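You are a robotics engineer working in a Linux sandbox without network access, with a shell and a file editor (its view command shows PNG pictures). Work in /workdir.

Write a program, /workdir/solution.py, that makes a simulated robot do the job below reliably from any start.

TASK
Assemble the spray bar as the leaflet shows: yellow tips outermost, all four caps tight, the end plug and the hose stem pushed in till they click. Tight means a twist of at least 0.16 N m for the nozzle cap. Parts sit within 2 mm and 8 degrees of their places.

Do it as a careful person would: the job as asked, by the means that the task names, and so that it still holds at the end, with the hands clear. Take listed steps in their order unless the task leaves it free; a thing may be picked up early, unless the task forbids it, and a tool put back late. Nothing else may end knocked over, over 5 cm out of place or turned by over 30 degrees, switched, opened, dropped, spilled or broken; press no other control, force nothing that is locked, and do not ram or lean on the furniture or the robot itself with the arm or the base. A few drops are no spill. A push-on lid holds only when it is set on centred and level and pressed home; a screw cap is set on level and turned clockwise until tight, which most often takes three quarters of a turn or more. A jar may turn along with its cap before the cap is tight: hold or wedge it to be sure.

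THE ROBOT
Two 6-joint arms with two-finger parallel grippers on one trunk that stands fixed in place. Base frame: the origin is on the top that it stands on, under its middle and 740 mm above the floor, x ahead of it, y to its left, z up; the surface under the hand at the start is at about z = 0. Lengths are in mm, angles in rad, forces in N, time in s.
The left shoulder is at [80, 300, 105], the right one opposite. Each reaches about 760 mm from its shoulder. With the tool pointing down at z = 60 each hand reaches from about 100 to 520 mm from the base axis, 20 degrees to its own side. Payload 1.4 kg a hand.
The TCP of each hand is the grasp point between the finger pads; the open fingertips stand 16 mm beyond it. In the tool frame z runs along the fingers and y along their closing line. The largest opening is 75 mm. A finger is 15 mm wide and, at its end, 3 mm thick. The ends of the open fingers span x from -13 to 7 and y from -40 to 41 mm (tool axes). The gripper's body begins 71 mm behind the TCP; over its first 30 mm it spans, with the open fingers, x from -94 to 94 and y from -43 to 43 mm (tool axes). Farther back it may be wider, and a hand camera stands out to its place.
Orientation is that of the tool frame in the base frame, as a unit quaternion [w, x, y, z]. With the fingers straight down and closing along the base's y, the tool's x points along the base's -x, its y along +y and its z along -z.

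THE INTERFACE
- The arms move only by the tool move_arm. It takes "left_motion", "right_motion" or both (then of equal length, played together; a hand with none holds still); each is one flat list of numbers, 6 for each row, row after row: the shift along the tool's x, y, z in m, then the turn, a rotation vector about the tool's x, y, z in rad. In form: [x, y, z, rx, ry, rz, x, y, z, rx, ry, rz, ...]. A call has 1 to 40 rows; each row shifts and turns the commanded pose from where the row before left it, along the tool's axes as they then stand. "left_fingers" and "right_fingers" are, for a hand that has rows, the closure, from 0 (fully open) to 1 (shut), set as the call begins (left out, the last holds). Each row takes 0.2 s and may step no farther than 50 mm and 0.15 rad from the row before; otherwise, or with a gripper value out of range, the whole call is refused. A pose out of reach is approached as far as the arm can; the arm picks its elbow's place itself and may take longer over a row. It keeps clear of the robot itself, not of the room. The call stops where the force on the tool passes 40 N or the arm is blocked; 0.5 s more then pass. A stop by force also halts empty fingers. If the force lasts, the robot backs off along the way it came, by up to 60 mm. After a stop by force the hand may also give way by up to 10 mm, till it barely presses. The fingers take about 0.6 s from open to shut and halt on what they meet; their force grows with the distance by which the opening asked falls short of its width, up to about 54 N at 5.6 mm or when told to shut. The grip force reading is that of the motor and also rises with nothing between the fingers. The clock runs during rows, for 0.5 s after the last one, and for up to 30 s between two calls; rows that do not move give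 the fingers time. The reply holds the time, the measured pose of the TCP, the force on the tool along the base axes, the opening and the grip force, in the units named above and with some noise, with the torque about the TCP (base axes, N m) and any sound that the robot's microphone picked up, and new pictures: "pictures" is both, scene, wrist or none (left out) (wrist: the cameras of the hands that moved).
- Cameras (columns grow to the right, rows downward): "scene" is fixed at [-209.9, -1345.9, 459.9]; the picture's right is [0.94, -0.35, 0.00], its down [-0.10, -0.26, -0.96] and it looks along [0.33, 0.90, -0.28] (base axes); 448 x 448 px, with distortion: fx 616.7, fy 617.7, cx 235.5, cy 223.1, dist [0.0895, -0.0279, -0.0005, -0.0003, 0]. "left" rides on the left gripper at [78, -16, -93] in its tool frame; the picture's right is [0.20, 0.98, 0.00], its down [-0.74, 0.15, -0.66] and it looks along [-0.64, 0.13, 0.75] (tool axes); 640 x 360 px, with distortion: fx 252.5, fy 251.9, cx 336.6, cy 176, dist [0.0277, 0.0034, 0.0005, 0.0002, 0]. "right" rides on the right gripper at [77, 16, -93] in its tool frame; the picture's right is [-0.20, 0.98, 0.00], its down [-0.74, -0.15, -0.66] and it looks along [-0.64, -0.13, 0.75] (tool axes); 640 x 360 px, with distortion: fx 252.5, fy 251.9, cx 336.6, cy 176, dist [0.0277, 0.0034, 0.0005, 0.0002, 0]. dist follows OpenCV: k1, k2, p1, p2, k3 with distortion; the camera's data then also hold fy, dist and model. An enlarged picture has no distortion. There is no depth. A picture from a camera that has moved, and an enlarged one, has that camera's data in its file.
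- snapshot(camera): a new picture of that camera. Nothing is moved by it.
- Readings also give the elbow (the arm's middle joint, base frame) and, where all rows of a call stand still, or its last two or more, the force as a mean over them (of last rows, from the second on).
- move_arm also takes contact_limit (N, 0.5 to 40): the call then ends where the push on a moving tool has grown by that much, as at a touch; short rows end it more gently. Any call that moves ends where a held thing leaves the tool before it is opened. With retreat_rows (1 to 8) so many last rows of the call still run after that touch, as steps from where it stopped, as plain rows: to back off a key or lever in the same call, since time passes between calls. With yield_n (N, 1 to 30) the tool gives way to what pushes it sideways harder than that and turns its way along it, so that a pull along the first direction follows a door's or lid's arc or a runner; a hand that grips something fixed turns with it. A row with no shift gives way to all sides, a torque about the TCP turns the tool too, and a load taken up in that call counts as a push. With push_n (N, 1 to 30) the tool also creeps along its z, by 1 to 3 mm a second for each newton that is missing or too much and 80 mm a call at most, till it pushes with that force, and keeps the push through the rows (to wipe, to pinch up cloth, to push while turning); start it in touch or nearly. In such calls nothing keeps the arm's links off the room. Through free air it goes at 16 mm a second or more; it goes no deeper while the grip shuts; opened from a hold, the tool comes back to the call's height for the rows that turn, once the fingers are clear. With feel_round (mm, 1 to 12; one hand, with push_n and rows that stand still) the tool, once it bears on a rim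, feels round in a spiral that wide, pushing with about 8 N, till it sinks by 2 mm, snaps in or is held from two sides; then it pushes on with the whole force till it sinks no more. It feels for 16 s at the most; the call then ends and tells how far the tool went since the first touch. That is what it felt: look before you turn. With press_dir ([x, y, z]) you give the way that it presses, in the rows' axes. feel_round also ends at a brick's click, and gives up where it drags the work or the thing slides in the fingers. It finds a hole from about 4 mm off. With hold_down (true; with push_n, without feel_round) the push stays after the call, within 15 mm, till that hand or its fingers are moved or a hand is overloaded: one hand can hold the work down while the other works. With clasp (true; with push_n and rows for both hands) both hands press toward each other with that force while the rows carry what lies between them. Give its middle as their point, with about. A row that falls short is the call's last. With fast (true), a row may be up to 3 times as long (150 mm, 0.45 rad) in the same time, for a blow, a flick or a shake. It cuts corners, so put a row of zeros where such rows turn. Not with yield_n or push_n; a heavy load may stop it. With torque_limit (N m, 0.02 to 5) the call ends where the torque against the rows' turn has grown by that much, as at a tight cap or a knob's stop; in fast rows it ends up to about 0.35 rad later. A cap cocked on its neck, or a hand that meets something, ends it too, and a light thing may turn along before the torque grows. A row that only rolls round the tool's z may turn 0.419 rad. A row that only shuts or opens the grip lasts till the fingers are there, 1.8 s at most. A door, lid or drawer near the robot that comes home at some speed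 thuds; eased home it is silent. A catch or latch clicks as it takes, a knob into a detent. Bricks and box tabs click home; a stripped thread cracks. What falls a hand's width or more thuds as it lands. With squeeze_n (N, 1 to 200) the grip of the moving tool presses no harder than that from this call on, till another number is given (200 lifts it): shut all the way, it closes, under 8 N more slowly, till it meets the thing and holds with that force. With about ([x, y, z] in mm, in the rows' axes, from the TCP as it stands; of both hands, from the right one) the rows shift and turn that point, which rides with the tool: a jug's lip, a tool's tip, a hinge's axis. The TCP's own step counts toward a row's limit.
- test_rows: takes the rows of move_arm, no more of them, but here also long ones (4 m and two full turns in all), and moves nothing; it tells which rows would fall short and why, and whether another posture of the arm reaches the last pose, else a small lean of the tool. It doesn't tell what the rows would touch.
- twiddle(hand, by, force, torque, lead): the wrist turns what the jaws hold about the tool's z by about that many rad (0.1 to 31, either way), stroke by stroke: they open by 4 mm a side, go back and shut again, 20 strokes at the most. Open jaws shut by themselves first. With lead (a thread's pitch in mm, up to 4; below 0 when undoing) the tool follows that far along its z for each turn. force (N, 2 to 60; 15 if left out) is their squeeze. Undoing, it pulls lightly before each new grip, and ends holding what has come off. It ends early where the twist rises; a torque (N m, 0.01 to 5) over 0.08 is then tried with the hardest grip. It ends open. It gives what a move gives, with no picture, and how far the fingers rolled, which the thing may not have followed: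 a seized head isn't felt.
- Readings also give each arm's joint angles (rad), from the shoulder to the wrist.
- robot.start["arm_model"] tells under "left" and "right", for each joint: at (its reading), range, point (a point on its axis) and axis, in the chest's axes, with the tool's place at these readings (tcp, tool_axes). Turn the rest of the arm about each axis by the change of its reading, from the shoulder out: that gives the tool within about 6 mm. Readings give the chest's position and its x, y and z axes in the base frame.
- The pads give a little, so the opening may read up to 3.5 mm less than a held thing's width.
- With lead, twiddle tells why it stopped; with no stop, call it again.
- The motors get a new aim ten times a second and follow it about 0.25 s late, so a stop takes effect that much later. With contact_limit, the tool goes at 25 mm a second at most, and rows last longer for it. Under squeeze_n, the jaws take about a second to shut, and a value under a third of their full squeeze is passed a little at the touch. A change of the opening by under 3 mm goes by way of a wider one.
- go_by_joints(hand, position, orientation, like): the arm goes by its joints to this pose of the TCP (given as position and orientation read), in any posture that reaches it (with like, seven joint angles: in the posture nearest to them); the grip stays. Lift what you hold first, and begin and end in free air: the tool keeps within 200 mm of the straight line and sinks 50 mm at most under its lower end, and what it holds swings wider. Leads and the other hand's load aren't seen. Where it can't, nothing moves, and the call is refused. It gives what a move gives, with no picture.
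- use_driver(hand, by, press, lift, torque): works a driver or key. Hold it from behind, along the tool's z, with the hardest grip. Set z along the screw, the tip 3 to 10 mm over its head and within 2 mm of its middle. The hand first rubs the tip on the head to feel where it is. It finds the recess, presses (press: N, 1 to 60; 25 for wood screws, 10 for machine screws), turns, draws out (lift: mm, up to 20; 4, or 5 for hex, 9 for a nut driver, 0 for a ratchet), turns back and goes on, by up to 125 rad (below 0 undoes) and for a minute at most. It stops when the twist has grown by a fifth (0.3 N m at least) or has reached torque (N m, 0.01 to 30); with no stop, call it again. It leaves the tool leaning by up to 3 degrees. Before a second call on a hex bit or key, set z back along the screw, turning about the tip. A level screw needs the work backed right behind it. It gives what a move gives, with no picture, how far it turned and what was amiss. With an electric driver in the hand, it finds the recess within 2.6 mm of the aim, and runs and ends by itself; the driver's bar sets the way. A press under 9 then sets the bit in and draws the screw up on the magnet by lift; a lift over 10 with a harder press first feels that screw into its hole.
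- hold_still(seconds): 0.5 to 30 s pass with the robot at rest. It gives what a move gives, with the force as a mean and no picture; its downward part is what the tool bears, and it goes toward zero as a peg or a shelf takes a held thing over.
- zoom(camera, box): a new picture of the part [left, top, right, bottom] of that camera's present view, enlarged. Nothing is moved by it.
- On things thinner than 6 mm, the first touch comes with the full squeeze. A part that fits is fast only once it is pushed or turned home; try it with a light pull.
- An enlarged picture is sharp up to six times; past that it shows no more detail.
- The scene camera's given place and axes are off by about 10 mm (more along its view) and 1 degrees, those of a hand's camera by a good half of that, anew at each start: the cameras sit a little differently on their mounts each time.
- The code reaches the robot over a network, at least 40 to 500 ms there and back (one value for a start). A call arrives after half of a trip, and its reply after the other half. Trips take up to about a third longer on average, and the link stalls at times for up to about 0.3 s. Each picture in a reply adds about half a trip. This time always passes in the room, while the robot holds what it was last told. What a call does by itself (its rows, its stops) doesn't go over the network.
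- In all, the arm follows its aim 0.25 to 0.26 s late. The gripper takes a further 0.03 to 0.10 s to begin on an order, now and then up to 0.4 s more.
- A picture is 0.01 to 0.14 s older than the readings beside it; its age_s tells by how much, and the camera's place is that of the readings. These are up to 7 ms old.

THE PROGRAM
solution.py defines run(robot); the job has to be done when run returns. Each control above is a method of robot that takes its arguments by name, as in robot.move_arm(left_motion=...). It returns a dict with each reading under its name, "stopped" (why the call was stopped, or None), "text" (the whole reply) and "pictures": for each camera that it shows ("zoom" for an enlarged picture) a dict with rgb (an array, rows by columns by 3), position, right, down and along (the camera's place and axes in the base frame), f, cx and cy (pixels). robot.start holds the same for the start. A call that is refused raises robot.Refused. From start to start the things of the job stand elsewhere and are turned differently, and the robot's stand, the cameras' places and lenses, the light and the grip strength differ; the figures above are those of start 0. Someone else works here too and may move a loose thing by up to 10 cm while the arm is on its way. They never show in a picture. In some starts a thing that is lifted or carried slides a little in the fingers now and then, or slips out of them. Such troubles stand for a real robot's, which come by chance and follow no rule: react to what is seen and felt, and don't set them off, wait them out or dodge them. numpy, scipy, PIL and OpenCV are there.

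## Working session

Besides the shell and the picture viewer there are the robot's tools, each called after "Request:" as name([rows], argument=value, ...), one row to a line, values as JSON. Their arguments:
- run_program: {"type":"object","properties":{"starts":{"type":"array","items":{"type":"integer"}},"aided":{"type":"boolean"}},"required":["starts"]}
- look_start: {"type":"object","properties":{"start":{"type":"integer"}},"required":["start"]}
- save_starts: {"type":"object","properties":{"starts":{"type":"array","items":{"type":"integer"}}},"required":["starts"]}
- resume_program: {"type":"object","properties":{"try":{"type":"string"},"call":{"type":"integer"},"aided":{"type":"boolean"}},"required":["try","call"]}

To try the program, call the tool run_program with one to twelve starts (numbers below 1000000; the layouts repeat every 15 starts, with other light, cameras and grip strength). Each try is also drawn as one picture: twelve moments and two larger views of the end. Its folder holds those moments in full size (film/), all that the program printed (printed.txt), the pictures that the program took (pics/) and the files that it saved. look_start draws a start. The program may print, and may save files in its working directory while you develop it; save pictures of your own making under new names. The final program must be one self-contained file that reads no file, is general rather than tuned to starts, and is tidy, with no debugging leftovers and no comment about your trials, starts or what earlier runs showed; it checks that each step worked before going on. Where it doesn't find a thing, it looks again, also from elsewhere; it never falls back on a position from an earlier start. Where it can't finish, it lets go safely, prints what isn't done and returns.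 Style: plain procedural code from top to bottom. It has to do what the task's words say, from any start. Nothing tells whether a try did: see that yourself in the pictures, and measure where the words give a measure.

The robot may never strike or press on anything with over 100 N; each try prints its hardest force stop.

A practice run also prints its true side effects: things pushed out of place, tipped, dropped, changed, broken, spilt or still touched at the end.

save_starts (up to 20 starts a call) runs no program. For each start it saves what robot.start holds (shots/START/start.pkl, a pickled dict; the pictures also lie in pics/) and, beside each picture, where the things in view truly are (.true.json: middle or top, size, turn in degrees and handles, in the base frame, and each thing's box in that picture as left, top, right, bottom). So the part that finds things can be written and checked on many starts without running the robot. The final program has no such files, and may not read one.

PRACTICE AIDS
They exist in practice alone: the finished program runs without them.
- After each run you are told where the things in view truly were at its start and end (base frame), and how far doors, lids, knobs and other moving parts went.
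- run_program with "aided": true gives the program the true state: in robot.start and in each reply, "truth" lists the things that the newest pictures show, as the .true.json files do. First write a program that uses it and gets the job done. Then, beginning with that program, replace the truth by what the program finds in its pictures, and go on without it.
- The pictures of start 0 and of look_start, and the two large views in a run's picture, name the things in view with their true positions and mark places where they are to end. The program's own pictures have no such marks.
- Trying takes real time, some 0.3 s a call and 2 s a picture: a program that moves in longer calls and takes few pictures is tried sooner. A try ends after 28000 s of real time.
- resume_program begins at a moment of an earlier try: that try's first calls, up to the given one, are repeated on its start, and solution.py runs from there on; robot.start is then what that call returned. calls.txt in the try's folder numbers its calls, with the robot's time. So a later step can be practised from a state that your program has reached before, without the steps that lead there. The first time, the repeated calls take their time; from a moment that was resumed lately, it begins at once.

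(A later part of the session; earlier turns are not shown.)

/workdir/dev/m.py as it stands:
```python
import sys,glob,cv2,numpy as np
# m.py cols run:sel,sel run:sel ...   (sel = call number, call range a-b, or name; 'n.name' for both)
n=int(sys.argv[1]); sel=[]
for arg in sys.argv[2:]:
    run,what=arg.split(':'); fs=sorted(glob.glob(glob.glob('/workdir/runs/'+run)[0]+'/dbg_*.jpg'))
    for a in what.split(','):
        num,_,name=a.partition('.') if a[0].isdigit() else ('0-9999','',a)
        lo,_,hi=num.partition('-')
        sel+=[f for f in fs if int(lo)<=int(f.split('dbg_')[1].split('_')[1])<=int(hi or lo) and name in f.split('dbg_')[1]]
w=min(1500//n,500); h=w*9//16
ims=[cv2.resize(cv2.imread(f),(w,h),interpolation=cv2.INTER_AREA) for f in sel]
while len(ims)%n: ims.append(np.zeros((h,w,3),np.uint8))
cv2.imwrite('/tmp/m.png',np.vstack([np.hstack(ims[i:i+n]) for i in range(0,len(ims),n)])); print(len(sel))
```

Request:
run_program(starts=[15,21,22,23,26,27,28,29], aided=true)

```text
start 15: the program ran to its end; ended at 1240 s after 565 calls; force stops 0; side effects: none; picture: runs/021_start15/film.png
truly, at the start (base frame, mm): tip filter middle [416.0, 106.0, 15.0], turned 86.0 degrees; spray tip middle [258.0, -244.0, 8.0], turned 47.0 degrees; tip filter middle [301.0, -49.0, 15.0], turned -117.0 degrees; tip filter middle [432.0, -108.0, 15.0], turned -137.0 degrees; spray tip middle [368.0, -427.0, 11.0], turned 80.0 degrees; tip filter middle [275.0, 15.0, 15.0], turned 47.0 degrees; spray tip middle [259.0, -181.0, 11.0], turned 159.0 degrees; nozzle cap middle [301.0, 205.0, 11.0], turned 19.0 degrees; nozzle cap middle [119.0, -164.0, 11.0], turned 180.0 degrees; nozzle cap middle [163.0, -314.0, 11.0], turned 174.0 degrees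; nozzle cap middle [180.0, -172.0, 11.0], turned 14.0 degrees; end plug middle [263.0, 126.0, 10.0], turned -76.0 degrees; hose stem middle [364.0, -552.0, 10.0], turned 170.0 degrees; spray bar leaflet middle [603.0, -139.0, 133.0], turned -86.0 degrees
truly, at the end (base frame, mm): tip filter middle [340.0, -93.0, 69.0], turned -159.0 degrees; spray tip middle [339.0, -327.0, 89.0], turned -163.0 degrees; tip filter middle [340.0, -249.0, 69.0], turned -177.0 degrees; spray tip middle [340.0, -249.0, 89.0], turned 133.0 degrees; tip filter middle [340.0, -327.0, 69.0], turned -125.0 degrees; spray tip middle [339.0, -171.0, 89.0], turned 110.0 degrees; tip filter middle [340.0, -171.0, 69.0], turned 47.0 degrees; spray tip middle [340.0, -93.0, 89.0], turned -157.0 degrees; nozzle cap middle [340.0, -93.0, 79.0], turned -59.0 degrees; nozzle cap middle [340.0, -171.0, 79.0], turned 174.0 degrees; nozzle cap middle [340.0, -327.0, 79.0], turned -94.0 degrees; nozzle cap middle [340.0, -249.0, 79.0], turned 16.0 degrees; end plug middle [340.0, -40.0, 40.0], turned 180.0 degrees; hose stem middle [340.0, -389.0, 40.0], turned 0.0 degrees
The spray bar is assembled.

start 21: the program ran to its end; ended at 850 s after 447 calls; force stops 0; side effects: none; picture: runs/021_start21/film.png
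truly, at the start (base frame, mm): tip filter middle [419.0, -106.0, 15.0], turned 148.0 degrees; spray tip middle [204.0, -364.0, 11.0], turned 69.0 degrees; tip filter middle [150.0, 107.0, 15.0], turned 124.0 degrees; spray tip middle [406.0, 121.0, 11.0], turned -1.0 degrees; tip filter middle [460.0, 37.0, 15.0], turned -18.0 degrees; spray tip middle [277.0, -23.0, 11.0], turned -126.0 degrees; tip filter middle [111.0, 33.0, 15.0], turned 120.0 degrees; spray tip middle [128.0, -116.0, 11.0], turned -129.0 degrees; nozzle cap middle [418.0, 232.0, 11.0], turned -88.0 degrees; nozzle cap middle [37.0, 161.0, 11.0], turned -170.0 degrees; nozzle cap middle [271.0, -237.0, 11.0], turned -6.0 degrees; nozzle cap middle [126.0, -47.0, 11.0], turned -26.0 degrees; end plug middle [480.0, 319.0, 10.0], turned -128.0 degrees; hose stem middle [449.0, -228.0, 10.0], turned 169.0 degrees; spray bar leaflet middle [595.0, 68.0, 133.0], turned -91.0 degrees; clogged screen middle [410.0, -640.0, 25.0], turned -90.0 degrees
truly, at the end (base frame, mm): tip filter middle [340.0, -77.0, 69.0], turned -179.0 degrees; spray tip middle [340.0, -77.0, 89.0], turned -113.0 degrees; tip filter middle [340.0, 157.0, 69.0], turned -101.0 degrees; spray tip middle [339.0, 79.0, 89.0], turned 75.0 degrees; tip filter middle [340.0, 1.0, 69.0], turned -3.0 degrees; spray tip middle [340.0, 2.0, 89.0], turned 10.0 degrees; tip filter middle [340.0, 79.0, 69.0], turned 149.0 degrees; spray tip middle [340.0, 157.0, 89.0], turned -22.0 degrees; nozzle cap middle [340.0, 157.0, 79.0], turned 134.0 degrees; nozzle cap middle [37.0, 161.0, 11.0], turned -170.0 degrees; nozzle cap middle [340.0, -77.0, 79.0], turned 54.0 degrees; nozzle cap middle [126.0, -47.0, 11.0], turned -26.0 degrees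; end plug middle [480.0, 319.0, 10.0], turned -128.0 degrees; hose stem middle [449.0, -228.0, 10.0], turned 169.0 degrees
solution.py:1160: RuntimeWarning: Mean of empty slice.
  score += (np.clip(fall - 0.02, -0.03, 0.08) * (in_picture(view, pixels) & (sample(covered, pixels) == 0))).mean(2)
  ret = um.true_divide(
Traceback (most recent call last):
  File "solution.py", line 2075, in run
    try: main(job)
         ~~~~^^^^^
  File "solution.py", line 2072, in main
    def main(job): assemble(job); report(job)
                   ~~~~~~~~^^^^^
  File "solution.py", line 2031, in assemble
    if not fill(job, colour, places):
           ~~~~^^^^^^^^^^^^^^^^^^^^^
  File "solution.py", line 2013, in fill
    elif fetch(job, part, plan):
         ~~~~~^^^^^^^^^^^^^^^^^
  File "solution.py", line 1945, in fetch
    if not examine(job, hand, part):
           ~~~~~~~^^^^^^^^^^^^^^^^^
  File "solution.py", line 1184, in examine
    fit = cap_pose(view, place, fingers) if part['kind'] == 'cap' else coloured_pose(view, part['colour'], place, fingers)
          ~~~~~~~~^^^^^^^^^^^^^^^^^^^^^^
  File "solution.py", line 1169, in cap_pose
    fit = max(fits, key=lambda fit: fit['match'] * fit['seen'])
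ValueError: max() iterable argument is empty

start 22: the program ran to its end; ended at 1207 s after 547 calls; force stops 0; side effects: none; picture: runs/021_start22/film.png
truly, at the start (base frame, mm): tip filter middle [463.0, -80.0, 15.0], turned -7.0 degrees; spray tip middle [430.0, -232.0, 11.0], turned 43.0 degrees; tip filter middle [274.0, -59.0, 15.0], turned -130.0 degrees; spray tip middle [248.0, 107.0, 11.0], turned 116.0 degrees; tip filter middle [127.0, -110.0, 15.0], turned -11.0 degrees; spray tip middle [293.0, -123.0, 11.0], turned -55.0 degrees; tip filter middle [122.0, 49.0, 15.0], turned -163.0 degrees; spray tip middle [61.0, -151.0, 11.0], turned 108.0 degrees; nozzle cap middle [462.0, 285.0, 11.0], turned -74.0 degrees; nozzle cap middle [163.0, -37.0, 11.0], turned 130.0 degrees; nozzle cap middle [510.0, -412.0, 11.0], turned 69.0 degrees; end plug middle [242.0, 258.0, 10.0], turned -88.0 degrees; hose stem middle [510.0, -279.0, 10.0], turned 162.0 degrees; spray bar leaflet middle [610.0, -17.0, 133.0], turned -92.0 degrees
truly, at the end (base frame, mm): tip filter middle [340.0, -21.0, 69.0], turned -38.0 degrees; spray tip middle [340.0, -177.0, 89.0], turned -151.0 degrees; tip filter middle [340.0, -177.0, 69.0], turned 172.0 degrees; spray tip middle [340.0, -21.0, 89.0], turned -153.0 degrees; tip filter middle [340.0, -99.0, 69.0], turned -10.0 degrees; spray tip middle [340.0, -99.0, 89.0], turned 52.0 degrees; tip filter middle [340.0, 57.0, 69.0], turned -132.0 degrees; spray tip middle [340.0, 57.0, 89.0], turned 141.0 degrees; nozzle cap middle [340.0, 57.0, 79.0], turned -47.0 degrees; nozzle cap middle [340.0, -21.0, 79.0], turned 62.0 degrees; nozzle cap middle [340.0, -99.0, 79.0], turned 106.0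 degrees; nozzle cap middle [340.0, -177.0, 79.0], turned 76.0 degrees; end plug middle [340.0, 110.0, 40.0], turned 180.0 degrees; hose stem middle [340.0, -239.0, 40.0], turned 180.0 degrees; clear strainer dome middle [230.0, -760.0, 29.0], turned -90.0 degrees; blue ring nut middle [320.0, -740.0, 9.0], turned -90.0 degrees
The spray bar is assembled.

start 23: the program ran to its end; ended at 1538 s after 721 calls; force stops 0; side effects: none; picture: runs/021_start23/film.png
truly, at the start (base frame, mm): tip filter middle [184.0, -193.0, 7.0], turned 115.0 degrees; spray tip middle [149.0, -383.0, 8.0], turned 88.0 degrees; tip filter middle [278.0, -143.0, 15.0], turned -84.0 degrees; spray tip middle [415.0, -98.0, 11.0], turned 131.0 degrees; tip filter middle [380.0, -352.0, 15.0], turned 16.0 degrees; spray tip middle [405.0, -230.0, 11.0], turned -157.0 degrees; nozzle cap middle [520.0, 98.0, 11.0], turned -179.0 degrees; nozzle cap middle [287.0, -13.0, 11.0], turned -161.0 degrees; nozzle cap middle [348.0, -463.0, 11.0], turned 77.0 degrees; nozzle cap middle [45.0, -450.0, 11.0], turned 123.0 degrees; end plug middle [268.0, 127.0, 10.0], turned -92.0 degrees; hose stem middle [292.0, -549.0, 10.0], turned 166.0 degrees; spray bar leaflet middle [581.0, -223.0, 133.0], turned -96.0 degrees
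truly, at the end (base frame, mm): spray tip middle [340.0, -93.0, 89.0], turned 53.0 degrees; spray tip middle [339.0, -171.0, 89.0], turned -100.0 degrees; spray tip middle [340.0, -249.0, 89.0], turned 115.0 degrees; spray tip middle [339.0, -327.0, 89.0], turned -70.0 degrees; nozzle cap middle [340.0, -93.0, 79.0], turned 121.0 degrees; nozzle cap middle [340.0, -171.0, 79.0], turned -165.0 degrees; nozzle cap middle [340.0, -327.0, 79.0], turned -96.0 degrees; nozzle cap middle [340.0, -249.0, 79.0], turned 115.0 degrees; end plug middle [340.0, -40.0, 40.0], turned 180.0 degrees; hose stem middle [340.0, -389.0, 40.0], turned 0.0 degrees; spray bar leaflet middle [581.0, -223.0, 133.0], turned -96.0 degrees
The spray bar is assembled.

start 26: the program ran to its end; ended at 1026 s after 475 calls; force stops 0; side effects: none; picture: runs/021_start26/film.png
truly, at the start (base frame, mm): tip filter middle [272.0, 323.0, 15.0], turned 14.0 degrees; spray tip middle [146.0, 304.0, 11.0], turned 169.0 degrees; tip filter middle [39.0, 583.0, 15.0], turned 95.0 degrees; spray tip middle [237.0, 65.0, 11.0], turned 36.0 degrees; tip filter middle [270.0, 361.0, 15.0], turned -118.0 degrees; spray tip middle [164.0, 0.0, 11.0], turned -44.0 degrees; tip filter middle [291.0, 150.0, 15.0], turned -106.0 degrees; spray tip middle [255.0, 258.0, 11.0], turned -157.0 degrees; nozzle cap middle [96.0, 631.0, 11.0], turned -12.0 degrees; nozzle cap middle [347.0, 529.0, 11.0], turned -127.0 degrees; nozzle cap middle [67.0, 110.0, 11.0], turned -45.0 degrees; end plug middle [458.0, 631.0, 10.0], turned -116.0 degrees; hose stem middle [365.0, 76.0, 10.0], turned 146.0 degrees; clogged screen middle [410.0, -340.0, 25.0], turned -90.0 degrees; blue ring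 nut middle [320.0, -340.0, 9.0], turned -90.0 degrees; spray bar leaflet middle [580.0, 347.0, 133.0], turned -80.0 degrees
truly, at the end (base frame, mm): spray tip middle [340.0, 457.0, 89.0], turned 48.0 degrees; spray tip middle [340.0, 379.0, 89.0], turned -173.0 degrees; spray tip middle [340.0, 301.0, 89.0], turned 105.0 degrees; tip filter middle [340.0, 223.0, 69.0], turned -2.0 degrees; spray tip middle [340.0, 223.0, 89.0], turned -112.0 degrees; nozzle cap middle [340.0, 457.0, 79.0], turned -178.0 degrees; nozzle cap middle [340.0, 379.0, 79.0], turned -61.0 degrees; nozzle cap middle [340.0, 301.0, 79.0], turned -20.0 degrees; nozzle cap middle [340.0, 223.0, 79.0], turned 0.0 degrees; end plug middle [340.0, 510.0, 40.0], turned 0.0 degrees; hose stem middle [340.0, 161.0, 40.0], turned 1.0 degrees; clear strainer dome middle [230.0, -360.0, 29.0], turned -90.0 degrees; blue ring nut middle [320.0, -340.0, 9.0], turned -90.0 degrees; clogged screen middle [410.0, -340.0, 25.0], turned -90.0 degrees; clean screen middle [230.0, -630.0, 25.0], turned -90.0 degrees; red scrap tray middle [370.0, -690.0, 18.0], turned -90.0 degrees
The spray bar is assembled.

start 27: the program ran to its end; ended at 1529 s after 567 calls; force stops 0; side effects: none; picture: runs/021_start27/film.png
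truly, at the start (base frame, mm): tip filter middle [282.0, 205.0, 15.0], turned -30.0 degrees; spray tip middle [229.0, -93.0, 15.0], turned -100.0 degrees; tip filter middle [274.0, 151.0, 15.0], turned -1.0 degrees; spray tip middle [138.0, -21.0, 11.0], turned 13.0 degrees; tip filter middle [165.0, 46.0, 15.0], turned -36.0 degrees; spray tip middle [402.0, 64.0, 11.0], turned -60.0 degrees; tip filter middle [454.0, -49.0, 15.0], turned 133.0 degrees; spray tip middle [161.0, 250.0, 11.0], turned -22.0 degrees; nozzle cap middle [435.0, 326.0, 11.0], turned -106.0 degrees; nozzle cap middle [440.0, 135.0, 11.0], turned 101.0 degrees; nozzle cap middle [94.0, -115.0, 11.0], turned 40.0 degrees; nozzle cap middle [312.0, -189.0, 11.0], turned -147.0 degrees; end plug middle [355.0, 340.0, 10.0], turned -130.0 degrees; hose stem middle [315.0, -64.0, 10.0], turned 168.0 degrees; clogged screen middle [410.0, -540.0, 25.0], turned -90.0 degrees; spray bar leaflet middle [603.0, 121.0, 133.0], turned -88.0 degrees
truly, at the end (base frame, mm): tip filter middle [340.0, 179.0, 69.0], turned 1.0 degrees; spray tip middle [340.0, 23.0, 89.0], turned -85.0 degrees; tip filter middle [340.0, 257.0, 69.0], turned 101.0 degrees; spray tip middle [340.0, 101.0, 89.0], turned 70.0 degrees; tip filter middle [340.0, 101.0, 69.0], turned 98.0 degrees; spray tip middle [340.0, 179.0, 89.0], turned -75.0 degrees; tip filter middle [340.0, 23.0, 69.0], turned 165.0 degrees; spray tip middle [340.0, 258.0, 89.0], turned -7.0 degrees; nozzle cap middle [340.0, 257.0, 79.0], turned 99.0 degrees; nozzle cap middle [340.0, 179.0, 79.0], turned 121.0 degrees; nozzle cap middle [340.0, 101.0, 79.0], turned 125.0 degrees; nozzle cap middle [340.0, 23.0, 79.0], turned -90.0 degrees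; end plug middle [340.0, 310.0, 40.0], turned 0.0 degrees; hose stem middle [340.0, -39.0, 40.0], turned 180.0 degrees; clear strainer dome middle [230.0, -560.0, 29.0], turned -90.0 degrees; blue ring nut middle [320.0, -540.0, 9.0], turned -90.0 degrees
The spray bar is assembled.

start 28: the program ran to its end; ended at 1269 s after 505 calls; force stops 0; side effects: none; picture: runs/021_start28/film.png
truly, at the start (base frame, mm): spray tip middle [250.0, 34.0, 11.0], turned 143.0 degrees; tip filter middle [318.0, -131.0, 21.0], turned -137.0 degrees; spray tip middle [283.0, -90.0, 11.0], turned 69.0 degrees; tip filter middle [280.0, -203.0, 15.0], turned -91.0 degrees; spray tip middle [165.0, -345.0, 11.0], turned -158.0 degrees; tip filter middle [313.0, 11.0, 15.0], turned 157.0 degrees; spray tip middle [441.0, -335.0, 11.0], turned 58.0 degrees; nozzle cap middle [320.0, 151.0, 11.0], turned 48.0 degrees; nozzle cap middle [369.0, 31.0, 11.0], turned -109.0 degrees; nozzle cap middle [278.0, -397.0, 11.0], turned -99.0 degrees; nozzle cap middle [127.0, -531.0, 11.0], turned 147.0 degrees; end plug middle [416.0, 160.0, 10.0], turned -79.0 degrees; hose stem middle [413.0, -416.0, 10.0], turned 135.0 degrees; spray bar leaflet middle [579.0, -75.0, 133.0], turned -94.0 degrees
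truly, at the end (base frame, mm): spray tip middle [340.0, -43.0, 89.0], turned -94.0 degrees; spray tip middle [340.0, -121.0, 89.0], turned 144.0 degrees; spray tip middle [340.0, -199.0, 89.0], turned 53.0 degrees; tip filter middle [340.0, -121.0, 69.0], turned -130.0 degrees; spray tip middle [340.0, -277.0, 89.0], turned 178.0 degrees; nozzle cap middle [340.0, -43.0, 79.0], turned -42.0 degrees; nozzle cap middle [340.0, -121.0, 79.0], turned -164.0 degrees; nozzle cap middle [340.0, -199.0, 79.0], turned -136.0 degrees; nozzle cap middle [340.0, -277.0, 79.0], turned -135.0 degrees; end plug middle [340.0, 10.0, 40.0], turned 180.0 degrees; hose stem middle [340.0, -339.0, 40.0], turned 0.0 degrees
The spray bar is assembled.

start 29: the program ran to its end; ended at 1229 s after 465 calls; force stops 0; side effects: none; picture: runs/021_start29/film.png
truly, at the start (base frame, mm): tip filter middle [274.0, -138.0, 15.0], turned 85.0 degrees; spray tip middle [293.0, -267.0, 11.0], turned 64.0 degrees; tip filter middle [415.0, -338.0, 15.0], turned -112.0 degrees; spray tip middle [473.0, -197.0, 11.0], turned -117.0 degrees; tip filter middle [406.0, -11.0, 15.0], turned -160.0 degrees; spray tip middle [195.0, -565.0, 11.0], turned -14.0 degrees; tip filter middle [412.0, -192.0, 15.0], turned 108.0 degrees; spray tip middle [396.0, -381.0, 11.0], turned 156.0 degrees; nozzle cap middle [452.0, -77.0, 11.0], turned -89.0 degrees; nozzle cap middle [240.0, 111.0, 11.0], turned 146.0 degrees; nozzle cap middle [171.0, -479.0, 11.0], turned -6.0 degrees; nozzle cap middle [392.0, -465.0, 11.0], turned -16.0 degrees; end plug middle [423.0, 66.0, 10.0], turned -146.0 degrees; hose stem middle [351.0, -547.0, 10.0], turned 124.0 degrees; spray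 bar leaflet middle [604.0, -208.0, 133.0], turned -90.0 degrees
truly, at the end (base frame, mm): spray tip middle [340.0, -93.0, 89.0], turned -177.0 degrees; spray tip middle [340.0, -171.0, 89.0], turned -117.0 degrees; spray tip middle [340.0, -249.0, 89.0], turned 62.0 degrees; spray tip middle [340.0, -327.0, 89.0], turned -158.0 degrees; nozzle cap middle [340.0, -171.0, 79.0], turned -150.0 degrees; nozzle cap middle [340.0, -93.0, 79.0], turned 24.0 degrees; nozzle cap middle [340.0, -327.0, 79.0], turned -14.0 degrees; nozzle cap middle [340.0, -249.0, 79.0], turned 88.0 degrees; end plug middle [340.0, -40.0, 40.0], turned 179.0 degrees; hose stem middle [340.0, -389.0, 40.0], turned 179.0 degrees
The spray bar is assembled.
```

```bash
cd /workdir; N=45 python dev/d.py '021_*'; tail -12 runs/021_start21/notes.txt | cut -c1-200
```

```text
===== 021_start15
20 PLAN green [423.2 109.6 0.] [0. 0. 1.] (4.3,'left',5.76,0.45,3,[349.3,-89.7,54.]) 3.6
23 examined None []
23 MISS
23 LOST None
47 PLAN green [359.1 100.6 5.5] [0.9 -0.5 0.2] (5.7,'right',0.26,1.11,3,[349.3,-89.7,54.]) 2.9
51 examined ([358. ,101.9,2.8],[0.9,-0.5,0.2],1.0) [('filter',[364,91,7],81)]
62 held [-3.4 -1. 5.7] [-1.6 -3.3 -1.3] 0.98 29
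69 set in 7.4 [0.0,0.3,2.0]
113 PLAN green [440. -104.2 0.] [0. 0. 1.] (3.6,'right',5.76,0.15,0,[351.3,-323.7,54.]) 3.1
116 examined ([441.1,-103.1,-1.4],[0,0,1.],1.0) [('filter',[432,-108,15],0)]
132 set in 3.1 [0.4,-1.6,4.7]
139 PLAN yellow [259.3 -242.5 11.6] [1. 0.1 -0.2] (4.2,'right',6.02,2.17,None,[450. ,-249.8,10.6]) 10.6
142 examined ([259.5,-242.2,11.5],[1. ,0.1,-0.2],1.0) [('ay tip',[258,-244,8],104)]
155 laid down [450.3 -250.2 9.1] [-0. -1. -0.2]
155 PLAN yellow [450.3 -250.2 9.1] [-0. -1. -0.2] (3.7,'right',0.0,1.24,0,[351.3,-323.7,78.]) 1.3
158 examined ([450.4,-247.2,8.9],[-0. ,-1. ,-0.2],1.0) [('ay tip',[440,-261,8],104)]
174 set in 4.5 [-4.4,-1.3,3.7]
251 PLAN black [306.6 206.2 0.7] [0. -0. 1.] (3.4,'left',0.0,0.45,3,[349.3,-89.7,73.5]) 2.1
254 examined ([308.2,208.7,0.3],[0,0,1.],0.96) [('le cap',[301,205,11],0)]
268 set in 3.4 [2.9,-3.1,3.6]
269 set in 3.2 [1.1,-1.8,4.3]
279 >> ['left hand out of reach,approached as far as the arm can: row 3 (row 3: joint 4 at its end (1 is at the shoulder); short by 7.0 mm']
316 PLAN black [174.3 -312.7 0.] [0. 0. 1.] (4.4,'right',5.24,0.0,0,[351.3,-323.7,73.5]) 2.6
319 REFUSED [174.3 -312.7 64.] [-0.4 -0.4 2.6 1. 1.6 0.7]
325 PLAN black [173.8 -311.6 3.2] [0. -0. 1.] (9.1,'right',5.5,0.0,0,[351.3,-323.7,73.5]) 2.2
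===== 021_start21
368 PLAN black [38. 162.7 0.] [0. 0. 1.] (3.3,'right',2.88,0.15,1,[338.1,3.7,73.5]) 15.3
371 >> ['right hand out of reach,approached as far as the arm can: row 32 (row 32: the arm would meet the other arm; short by 20.0 mm and ']
387 PLAN black [32.5 163.2 3.] [0. 0. 1.] (3.6,'right',3.14,0.15,1,[338.1,3.7,73.5]) 11.2
389 >> ['right hand out of reach,approached as far as the arm can: row 1 (row 1: the arm would meet the other arm; short by 5.0 mm and 0.0']
390 examined ([32.6,163.2,3.1],[0,0,1.],0.98) [('le cap',[37,161,11],0)]
391 >> ['right hand out of reach,approached as far as the arm can: row 1 (row 1: the arm would meet the other arm; short by 9.0 mm and 0.0']
393 >> ['right hand out of reach,approached as far as the arm can: row 1 (row 1: the arm would meet the other arm; short by 8.0 mm and 0.0']
395 >> ['right hand out of reach,approached as far as the arm can: row 1 (row 1: the arm would meet the other arm; short by 8.0 mm and 0.0']
397 >> ['right hand out of reach,approached as far as the arm can: row 1 (row 1: the arm would meet the other arm; short by 9.0 mm and 0.0']
399 >> ['right hand out of reach,approached as far as the arm can: row 1 (row 1: the arm would meet the other arm; short by 8.0 mm and 0.0']
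400 MISS
411 PLAN black [32.8 163.1 3.3] [0. 0. 1.] (3.2,'left',0.0,0.15,2,[337.9,81.7,73.5]) 9.6
414 REFUSED [31.4 163.1 67.2] [-1.6 -0.5 2.6 1.1 1.5 -1.8]
444 PLAN black [32.8 163.1 3.3] [0. 0. 1.] (4.3,'right',0.0,0.3,1,[338.1,3.7,73.5]) 12.1
446 >> ['right hand out of reach,approached as far as the arm can: row 25 (row 25: the arm would meet the other arm; short by 25.0 mm and ']
===== 021_start22
167 PLAN yellow [54.4 -151.8 5.6] [-0. 0. 1.] (3.2,'left',0.0,0.15,3,[331.3,57.1,78.]) 23.0
170 examined ([54.2,-152. ,5.8],[-0,0,1.],0.99) [('ay tip',[61,-151,11],0)]
181 MISS
189 laid down [411.5 60.8 -0.4] [-0. 0. 1.]
481 PLAN orange [241.8 241.9 8.] [-0.4 0.9 0.] (3.3,'left',3.14,-1.42,'orange',[331.3,93.5,40.]) 4.8
484 examined ([240.1,241.4,8.5],[-0.4,0.9,0.],1.0) [('d plug',[242,258,10],90)]
503 press 14 [329.8 117. 55.2] [-1.0,13.6,0.3]
504 held [3. -0.6 2.4] [0.3 -12.7 -3.3] 0.78 42
509 held [-2.1 0.7 0.5] [-0.6 5. -0.1] 0.91 46
===== 021_start23
117 PLAN green [192.7 -179.6 5.3] [-0.6 -0.8 0.2] (4.8,'left',0.0,1.75,None,[277.2,52.6,5.1]) 38.2
146 PLAN green [191.5 -183.3 12.2] [-0.6 -0.8 0.2] (4.8,'left',0.0,1.75,None,[277.2,52.6,5.1]) 20.8
149 examined ([191.3,-183.4,12.],[-0.6,-0.8,0.2],0.8) [('filter',[184,-193,7],81)]
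162 laid down [277.7 51.9 6.1] [0.9 0.5 0.2]
162 PLAN green [277.7 51.9 6.1] [0.9 0.5 0.2] (5.4,'left',0.0,0.96,1,[338.8,-247.2,54.]) 1.6
165 examined ([274.2,51.9,7.5],[0.9,0.5,0.1],1.0) [('filter',[290,58,7],81)]
176 held [0.9 1.3 3.2] [0.4 0.9 -2.3] 0.97 32
185 set in 6.8 [0.3,-1.5,1.5]
186 set in 3.5 [1.3,-1.9,2.6]
195 set in 8.7 [0.0,-1.8,0.5]
196 set in 4.6 [0.3,-2.1,3.2]
203 set in 4.8 [0.9,-1.3,1.4]
251 PLAN yellow [137.9 -382.8 12.1] [1. 0.1 -0.3] (4.1,'right',0.26,1.98,None,[124.9,11.2,10.6]) 27.3
256 examined ([137.8,-380. ,13.4],[1. ,0.1,-0.2],1.0) [('ay tip',[149,-383,8],104)]
269 laid down [124.9 11.5 11.7] [0.5 0.8 -0.2]
273 PLAN yellow [125.6 5.4 14.4] [0.5 0.8 -0.3] (4.1,'left',3.14,-1.29,3,[338.8,-91.2,78.]) 1.6
276 examined ([125.7,5.1,14.4],[0.5,0.8,-0.3],1.0) [('ay tip',[131,16,8],104)]
290 set in 7.0 [0.0,0.9,2.6]
297 set in 3.5 [-0.7,0.7,1.7]
298 set in 3.2 [-1.7,0.0,2.6]
303 set in 8.2 [0.1,0.2,3.5]
304 MISS
313 laid down [406.7 -30.3 13.3] [0.5 0.8 -0.2]
316 PLAN yellow [407. -28.7 10.6] [0.5 0.8 -0.2] (4.9,'left',6.02,1.24,3,[338.8,-91.2,78.]) 1.0
319 examined ([406.5,-28.5,10.8],[0.5,0.8,-0.2],1.0) [('ay tip',[412,-19,8],104)]
328 held [-1.1 1.4 3.3] [1. 0.1 -2.8] 0.96 39
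401 PLAN black [522. 97.5 -0.1] [0. -0. 1.] (3.3,'left',0.0,0.45,3,[338.8,-91.2,73.5]) 0.9
404 examined ([522.1,98.6,0.4],[0,0,1.],0.97) [('le cap',[520,98,11],0)]
421 >> ['left hand out of reach,approached as far as the arm can: row 6 (row 6: joint 4 at its end (1 is at the shoulder); short by 5.0 mm']
562 PLAN black [320.8 -316.2 0.] [0. 0. 1.] None 3.2
565 examined ([322.1,-324.2,0.9],[-0,-0,1.],0.36) []
565 MISS
565 LOST None
===== 021_start26
134 PLAN yellow [138.9 304.4 0.] [0. 0. 1.] (11.6,'left',0.79,-0.2,3,[333.7,457.2,78.]) 3.1
===== 021_start27
62 PLAN green [292.5 198.2 0.] [0. 0. 1.] (3.3,'left',4.97,0.15,2,[349.9,172. ,54.]) 4.8
65 examined None []
65 MISS
65 LOST None
116 PLAN green [266.5 278.5 2.] [0.3 -1. 0.2] (5.1,'left',0.0,1.56,None,[182.8,147.4,5.1]) 29.4
119 examined ([264.9,276.2,2.6],[0.3,-1. ,0.2],0.81) [('filter',[260,270,7],81)]
132 laid down [182.9 144.9 4.] [-0.9 -0.5 0.2]
132 PLAN green [182.9 144.9 4.] [-0.9 -0.5 0.2] (4.6,'left',0.0,1.11,2,[349.9,172. ,54.]) 3.1
135 examined ([186.6,145.8,2.6],[-0.9,-0.5,0.2],1.0) [('filter',[164,145,7],81)]
144 held [-3.8 0.3 4.4] [0.6 -7.7 -1.] 0.98 25
149 set in 7.2 [-1.2,-0.3,3.3]
272 PLAN black [319. -191.8 -0.5] [0. 0. 1.] (2.3,'right',0.0,0.3,0,[349. ,16. ,73.5]) 1.9
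275 examined ([319. ,-192.1,-0.7],[0,0,1.],0.89) [('le cap',[312,-189,11],0)]
292 >> ['right hand out of reach,approached as far as the arm can: row 7 (row 7: joint 4 at its end (1 is at the shoulder); short by 7.0 m']
493 PLAN orange [359.4 318.7 8.8] [0.3 1. -0.] (3.1,'left',0.0,1.28,'orange',[350.6,286.4,40.]) 1.3
496 examined ([357.9,317.4,9.4],[0.3,1. ,0.],1.0) [('d plug',[355,340,10],90)]
515 >> ['heard: pop']
517 NOT SEATED
524 held [-3.3 -0.4 -0.1] [0.7 4.2 -2.5] 0.88 48
540 PLAN blue [312.5 -44.3 10.] [0.4 -0.9 -0.] (3.0,'right',3.4,-1.42,'blue',[348.8,-20.4,40.]) 1.5
543 examined ([311.3,-44.4,9.6],[0.4,-0.9,-0.],0.96) [('e stem',[315,-64,10],90)]
560 press 14 [345.9 -37.7 56.4] [-1.5,-15.4,-2.5]
===== 021_start28
81 PLAN green [319.9 -129.3 0.] [0. 0. 1.] (12.9,'right',0.0,0.6,0,[343.6,-275.4,54.]) 4.5
224 PLAN black [322.5 150.3 -1.5] [0. 0. 1.] (2.3,'left',0.0,0.3,3,[341.5,-41.5,73.5]) 2.4
227 examined ([322.5,152.7,-1.7],[0,0,1.],0.96) [('le cap',[320,151,11],0)]
244 >> ['left hand out of reach,approached as far as the arm can: row 5 (row 5: joint 4 at its end (1 is at the shoulder); short by 7.0 mm']
333 PLAN black [369.8 34.8 -2.5] [0. 0. 1.] (2.4,'right',5.76,0.15,2,[342.2,-119.5,73.5]) 2.1
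336 examined ([369.6,34.7,-2.4],[0,0,1.],0.92) [('le cap',[369,31,11],0)]
340 MISS
340 PLAN black [369.4 34.4 -2.4] [0. 0. 1.] (3.0,'left',3.14,0.45,2,[342.2,-119.5,73.5]) 2.4
344 examined ([367.3,18. ,2.9],[-0,-0,1.],0.41) []
344 MISS
344 LOST None
418 PLAN orange [427. 146.5 8.] [-0.6 0.8 0.] (3.1,'left',3.14,-1.41,'orange',[341.2,-5.1,40.]) 1.0
421 examined ([426.1,146.1,8.1],[-0.6,0.8,0.],1.0) [('d plug',[416,160,10],90)]
442 press 14 [338. 20. 55.2] [-2.8,13.3,1.2]
443 held [2.1 1. 2.5] [-2. -11. -6.6] 0.73 40
464 PLAN blue [421.2 -387.6 8.1] [-0.1 -1. 0.] (3.2,'right',3.14,-1.42,'blue',[343.9,-311.8,40.]) 1.1
467 examined ([420. ,-386.3,8.1],[-0.1,-1. ,-0.],0.95) [('e stem',[413,-416,10],90)]
484 press 14 [343.5 -335.3 52.8] [-0.1,-12.7,1.7]
494 held [1.6 -2.7 3.6] [3.2 -5.7 2.7] 0.87 58
===== 021_start29
223 PLAN black [168.6 -476.3 0.] [0. 0. 1.] (2.0,'right',3.93,0.15,0,[334.8,-327.3,73.5]) 1.4
227 examined ([186.2,-459.3,-1.3],[0,-0,1.],0.37) []
227 MISS
227 LOST None
407 PLAN orange [408.7 50.5 11.9] [0.5 0.8 -0.] (2.9,'left',3.14,-1.42,'orange',[334.3,-56.9,40.]) 1.3
410 examined ([406.6,51.2,11.5],[0.5,0.9,0.],1.0) [('d plug',[423,66,10],90)]
424 >> ['heard: pop']
394   pick miss [-64.   12.2 -39. ]
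395    >> ['right hand out of reach, approached as far as the arm can: row 1 (row 1: the arm would meet the other arm; short by 8.0 mm and 0.0']
396   pick miss [-64.   12.3 -39.1]
397    >> ['right hand out of reach, approached as far as the arm can: row 1 (row 1: the arm would meet the other arm; short by 9.0 mm and 0.0']
398   pick miss [-63.8  12.2 -39. ]
399    >> ['right hand out of reach, approached as far as the arm can: row 1 (row 1: the arm would meet the other arm; short by 8.0 mm and 0.0']
400   pick miss [-63.8  12.2 -39. ]
400 MISS
411 PLAN black [ 32.8 163.1   3.3] [0. 0. 1.] (3.2, 'left', 0.0, 0.15, 2, array([337.9,  81.7,  73.5])) 9.6
414 REFUSED [ 31.4 163.1  67.2] [-1.6 -0.5  2.6  1.1  1.5 -1.8]
444 PLAN black [ 32.8 163.1   3.3] [0. 0. 1.] (4.3, 'right', 0.0, 0.3, 1, array([338.1,   3.7,  73.5])) 12.1
446    >> ['right hand out of reach, approached as far as the arm can: row 25 (row 25: the arm would meet the other arm; short by 25.0 mm and ']
```

```bash
cd /workdir && awk '$1>=276 && $1<=345' runs/021_start23/notes.txt | cut -c1-170; python dev/m.py 4 021_start23:287-303
```

```text
276  examined (array([125.7,   5.1,  14.4]), array([ 0.5,  0.8, -0.3]), 1.0) [('ay tip', [131, 16, 8], 104)]
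278   pick miss [-0.1 -0.3  0.9]
280   at grip [-0.4 -0.9 -0.4]
281   gripped 10.9 29.5 [-2.6 -0.  14.4]
285   held [-0.9  0.7 -0.2] [-0.2  0.3  1.2] 1.0 15
285   goal [339.5 -96.4  76.8] 1.0 22
285   aside [-1.5  3.6  0. ] gap 22.5 askew 0.5
287   held [-0.1  0.   0.1] [ 0.1 -0.1 -1.7] 0.96 16
287   goal [339.4 -96.6  76.8] 1.0 6
287   aside [ 1.1 -0.3  0. ] gap 5.7 askew 0.2
289   held [ 0.1  0.  -0.3] [ 0.2 -0.3  2.2] 0.96 16
289   goal [339.4 -96.5  77. ] 1.0 6
289   aside [-0.6  0.2  0. ] gap 5.2 askew 0.5
290   set in 7.0 [0.0, 0.9, 2.6]
292   held [ 0.2 -0.2 -0.1] [-0.4  0.5  0.7] 1.0 17
292   goal [338.5 -97.3  77.4] 1.0 6
292   aside [-1.  -0.5  0. ] gap 2.2 askew 1.0
294   held [-0.1 -0.   0.3] [-0.2  0.3 -0.3] 0.96 16
294   goal [339.6 -96.4  77. ] 1.0 6
294   aside [-0.9 -1.1  0. ] gap 8.1 askew 0.7
296   held [ 0.3 -0.1 -0.3] [-0.3  0.3 -0.7] 0.88 14
296   goal [339.4 -96.4  77.1] 1.0 7
296   aside [0.2 0.7 0. ] gap 4.8 askew 0.3
297   set in 3.5 [-0.7, 0.7, 1.7]
298   set in 3.2 [-1.7, 0.0, 2.6]
300   held [ 0.1 -0.1 -0.1] [-0.2  0.3 -0.3] 1.0 16
300   goal [340.  -97.   76.9] 1.0 6
300   aside [2.7 2.1 0. ] gap -1.6 askew 1.9
302   held [-0.3  0.1  0.4] [ 0.1 -0.1 -2.6] 1.0 16
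302   goal [340.  -96.5  77.1] 1.0 8
302   aside [-0.1 -0.2  0. ] gap 6.7 askew 1.5
303   set in 8.2 [0.1, 0.2, 3.5]
304 MISS
309   held [-0.1 -0.  -0.2] [ 0.3 -0.1  1.8] 1.0 16
313 laid down [406.7 -30.3  13.3] [ 0.5  0.8 -0.2]
313 PLAN yellow [406.7 -30.3  13.3] [ 0.5  0.8 -0.2] (4.8, 'left', 2.88, 1.24, 3, array([338.8, -91.2,  78. ])) 1.2
316  examined (array([407. , -28.7,  10.6]), array([ 0.5,  0.8, -0.2]), 1.0) [('ay tip', [412, -19, 8], 104)]
316 PLAN yellow [407.  -28.7  10.6] [ 0.5  0.8 -0.2] (4.9, 'left', 6.02, 1.24, 3, array([338.8, -91.2,  78. ])) 1.0
319  examined (array([406.5, -28.5,  10.8]), array([ 0.5,  0.8, -0.2]), 1.0) [('ay tip', [412, -19, 8], 104)]
321   pick miss [0.2 0.1 0.4]
323   at grip [ 0.5 -0.8 -0.3]
324   gripped 10.8 25.9 [ 0.6  0.  15.9]
328   held [-1.1  1.4  3.3] [ 1.   0.1 -2.8] 0.96 39
328   goal [344.1 -98.2  81.3] 0.85 57
328   aside [-0.9  3.1  0. ] gap 21.4 askew 1.4
330   held [ 0.7 -0.1 -1.2] [ 0.2 -0.  -4.8] 0.9 38
330   goal [343.3 -97.1  81.4] 0.94 27
330   aside [-0.3  0.4  0. ] gap 5.0 askew 0.2
331   set in 0.3 [-0.2, -1.6, 1.8]
334   seated True [-0.1  0.4  0.6] [('ay tip', [340, -92, 89], 0), ('filter', [340, -93, 69], 0)]
334 PLAN yellow [ 402.7 -227.6    0. ] [0. 0. 1.] (1.9, 'right', 0.0, 0.15, 0, array([ 338.8, -325.2,   78. ])) 1.6
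338  examined (array([ 405.4, -227.1,   -1.5]), array([0., 0., 1.]), 1.0) [('ay tip', [405, -230, 11], 0)]
340   pick miss [0.7 0.8 0.6]
342   at grip [ 0.7 -0.5  0.1]
343   gripped 10.7 29.4 [-1.3  0.  11.1]
14
```

View /tmp/m.png

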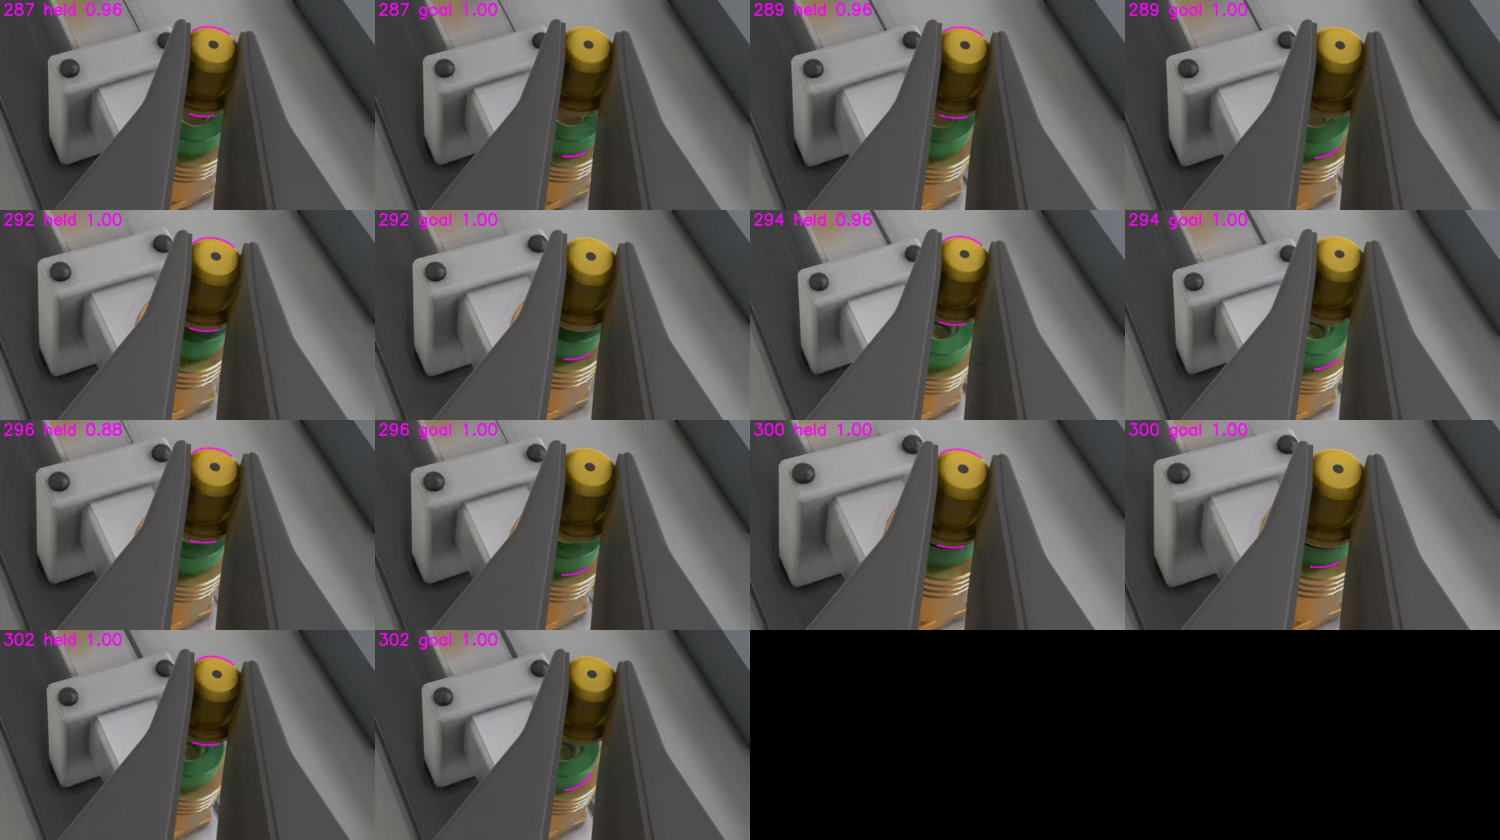

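```bash
cd /workdir && awk '$1>=170 && $1<=215' runs/021_start23/notes.txt | cut -c1-150; awk '$1>=62 && $1<=75' runs/021_start15/notes.txt | cut -c1-150;  awk '$1>=255 && $1<=290' runs/021_start15/notes.txt | cut -c1-150; cat runs/0{17,19,21}_*/notes.txt | grep "set in" | awk '{print int($4+100.5)-100}' | sort -n | uniq -c | tr '\n' ';'
```

```text
171   at grip [ 0.2 -1.5  0.6]
172   gripped 15.9 28.8 [ 3.9 -0.  12.9]
176   held [0.9 1.3 3.2] [ 0.4  0.9 -2.3] 0.97 32
176   goal [ 342.8 -252.1   61.2] 0.94 44
176   aside [-2.8  4.   0. ] gap 16.7 askew 0.5
178   held [-0.5 -0.   0.7] [-0.2 -0.3 -3.5] 0.95 32
178   goal [ 343.  -252.2   61.5] 0.91 38
178   aside [-0.1 -0.9  0. ] gap 3.5 askew 0.1
180   held [-0.7  0.   1. ] [-0.2 -0.4  2.3] 0.95 32
180   goal [ 342.9 -252.1   61.5] 0.89 37
180   aside [ 0.8 -1.6  0. ] gap 2.7 askew 0.7
182   held [-0.1  0.2  0.2] [ 0.2  0.  -4.4] 0.94 32
182   goal [ 342.1 -251.6   61.6] 0.92 47
182   aside [ 1.4 -0.5  0. ] gap 7.5 askew 0.4
184   held [-0.5 -0.2  0.8] [-0.1 -0.4  1.5] 0.95 33
184   goal [ 343.1 -252.    61.4] 0.87 38
184   aside [-1.3 -0.6  0. ] gap 3.9 askew 0.5
185   set in 6.8 [0.3, -1.5, 1.5]
186   set in 3.5 [1.3, -1.9, 2.6]
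188   held [-1.   0.   1.4] [-0.2 -0.2 -0.4] 0.94 32
188   goal [ 343.1 -253.2   61.3] 0.88 34
188   aside [ 3.4 -5.4  0. ] gap -3.2 askew 1.5
190   held [-0.6 -0.   0.9] [-0.1 -0.3  2.6] 0.94 32
190   goal [ 342.1 -252.1   61.3] 0.88 35
190   aside [-0.5  1.5  0. ] gap 3.2 askew 0.8
192   held [ 0.8  0.9 -1.2] [0.5 0.4 0. ] 0.92 32
192   goal [ 342.6 -251.8   61.3] 0.83 32
192   aside [-1.6  0.9  0. ] gap 2.7 askew 0.8
194   held [ 0.3 -0.  -0.4] [0.2 0.2 1. ] 0.92 32
194   goal [ 342.5 -251.8   61.4] 0.96 49
194   aside [0.8 0.3 0. ] gap 8.7 askew 0.3
195   set in 8.7 [0.0, -1.8, 0.5]
196   set in 4.6 [0.3, -2.1, 3.2]
198   held [ 0.1 -0.  -0.3] [ 0.1 -0.1  3.3] 0.95 32
198   goal [ 342.8 -253.6   61.1] 0.91 35
198   aside [ 1.7 -1.1  0. ] gap -1.6 askew 1.7
200   held [-0.4 -0.8  0.6] [-0.5 -0.2  1.7] 0.94 32
200   goal [ 342.8 -251.9   61.2] 0.89 46
200   aside [-3.1  1.8  0. ] gap 6.1 askew 0.8
202   held [ 0.3  0.8 -0.4] [0.3 0.1 2. ] 0.94 32
202   goal [ 342.5 -251.8   61.2] 0.9 44
202   aside [ 0.2 -0.   0. ] gap 4.3 askew 0.3
203   set in 4.8 [0.9, -1.3, 1.4]
204   set in 0.3 [0.8, -0.8, 1.3]
207   seated True [-0.2  0.2  0.1] [('filter', [340, -249, 69], 0)]
209 PLAN yellow [ 148.1 -380.4    0. ] [0. 0. 1.] (3.4, 'right', 4.71, 0.0, 0, array([ 338.8, -325.2,   78. ])) 1.9
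213  examined (array([ 137.9, -382.8,   12.1]), array([ 1. ,  0.1, -0.3]), 1.0) [('ay tip', [149, -383, 8], 104)]
62   held [-3.4 -1.   5.7] [-1.6 -3.3 -1.3] 0.98 29
62   goal [351.1 -88.9  53.7] 0.87 44
62   aside [0.7 4.5 0. ] gap 25.1 askew 4.5
64   held [-0.6  0.6  0.3] [ 0.2 -2.3  0.2] 0.98 23
64   goal [350.3 -88.8  54.1] 0.79 40
64   aside [ 0.9 -0.1  0. ] gap 4.9 askew 2.1
66   held [ 0.9  0.  -1.3] [-0.3 -0.1 -0.1] 0.96 25
66   goal [350.3 -88.9  53.8] 0.8 40
66   aside [-0.5 -1.7  0. ] gap 5.2 askew 0.3
68   held [ 0.7  0.2 -1. ] [-0.1 -0.3 -0.3] 0.96 25
68   goal [350.4 -89.1  53.8] 0.76 39
68   aside [ 0.1 -1.3  0. ] gap 5.4 askew 0.6
69   set in 7.4 [0.0, 0.3, 2.0]
70   set in 2.5 [-4.2, -3.7, 5.9]
73   seated True [-0.1 -0.4  0. ] [('filter', [340, -93, 69], 0)]
73 PLAN green [283.1  17.3   0. ] [0. 0. 1.] (3.4, 'right', 0.26, 0.15, 2, array([ 350. , -167.7,   54. ])) 6.9
256   pick miss [0.7 0.8 0.5]
258   at grip [-0.4  1.2 -0.2]
259   gripped 29.4 25.6 [-0.7 -0.   9.8]
263   held [-0.4 -0.   0.4] [-0.2 -0.1  0.5] 0.99 58
263   goal [351.3 -91.5  75.4] 0.87 97
263   aside [-1.1  0.   0. ] gap 20.8 askew 0.5
265   held [ 0.   0.1 -0.1] [ 0.1 -0.1  0.2] 0.99 59
265   goal [351.6 -92.1  75.2] 0.85 71
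265   aside [-0.9  1.4  0. ] gap 3.0 askew 0.5
267   held [-0. -0.  0.] [ 0.   0.  -0.3] 0.99 59
267   goal [351.4 -92.4  74.9] 0.88 82
267   aside [ 0.4 -0.6  0. ] gap 6.6 askew 0.4
268   set in 3.4 [2.9, -3.1, 3.6]
269   set in 3.2 [1.1, -1.8, 4.3]
271   held [-0.  0. -0.] [-0.1 -0.   0.4] 0.99 58
271   goal [350.1 -92.1  76. ] 0.83 72
271   aside [ 3.6 -1.9  0. ] gap 0.7 askew 1.0
273   held [ 0.  0. -0.] [0.1 0.  0. ] 0.97 58
273   goal [351.1 -91.3  76.1] 0.85 77
273   aside [-1.8 -2.   0. ] gap 5.7 askew 0.4
275   held [ 0.  0. -0.] [ 0.1  0.  -0.1] 0.99 58
275   goal [350.9 -91.   76.6] 0.84 70
275   aside [-0.2 -0.1  0. ] gap 1.2 askew 0.6
276   set in -1.1 [-0.4, -1.6, 1.3]
277   stroke 65 False [-0.14, -0.18, 0.07] [-2.7, 1.7, -1.3] 29.3 None
279    >> ['left hand out of reach, approached as far as the arm can: row 3 (row 3: joint 4 at its end (1 is at the shoulder); short by 7.0 mm']
286   regrip True [350.  -88.7  71.9] [-1.3  0.2 -0.8] 1
287   gripped 29.0 53.9 [ 0.7  0.  11.7]
288   stroke 108 False [-0.31, 0.28, 0.04] [1.2, 1.2, 2.2] 29.0 None
      1 -4;      1 -3;      9 -2;     55 -1;    154 0;     94 1;     23 2;     14 3;      3 4;      4 5;      5 7;      1 8;      2 9;      1 17;
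```

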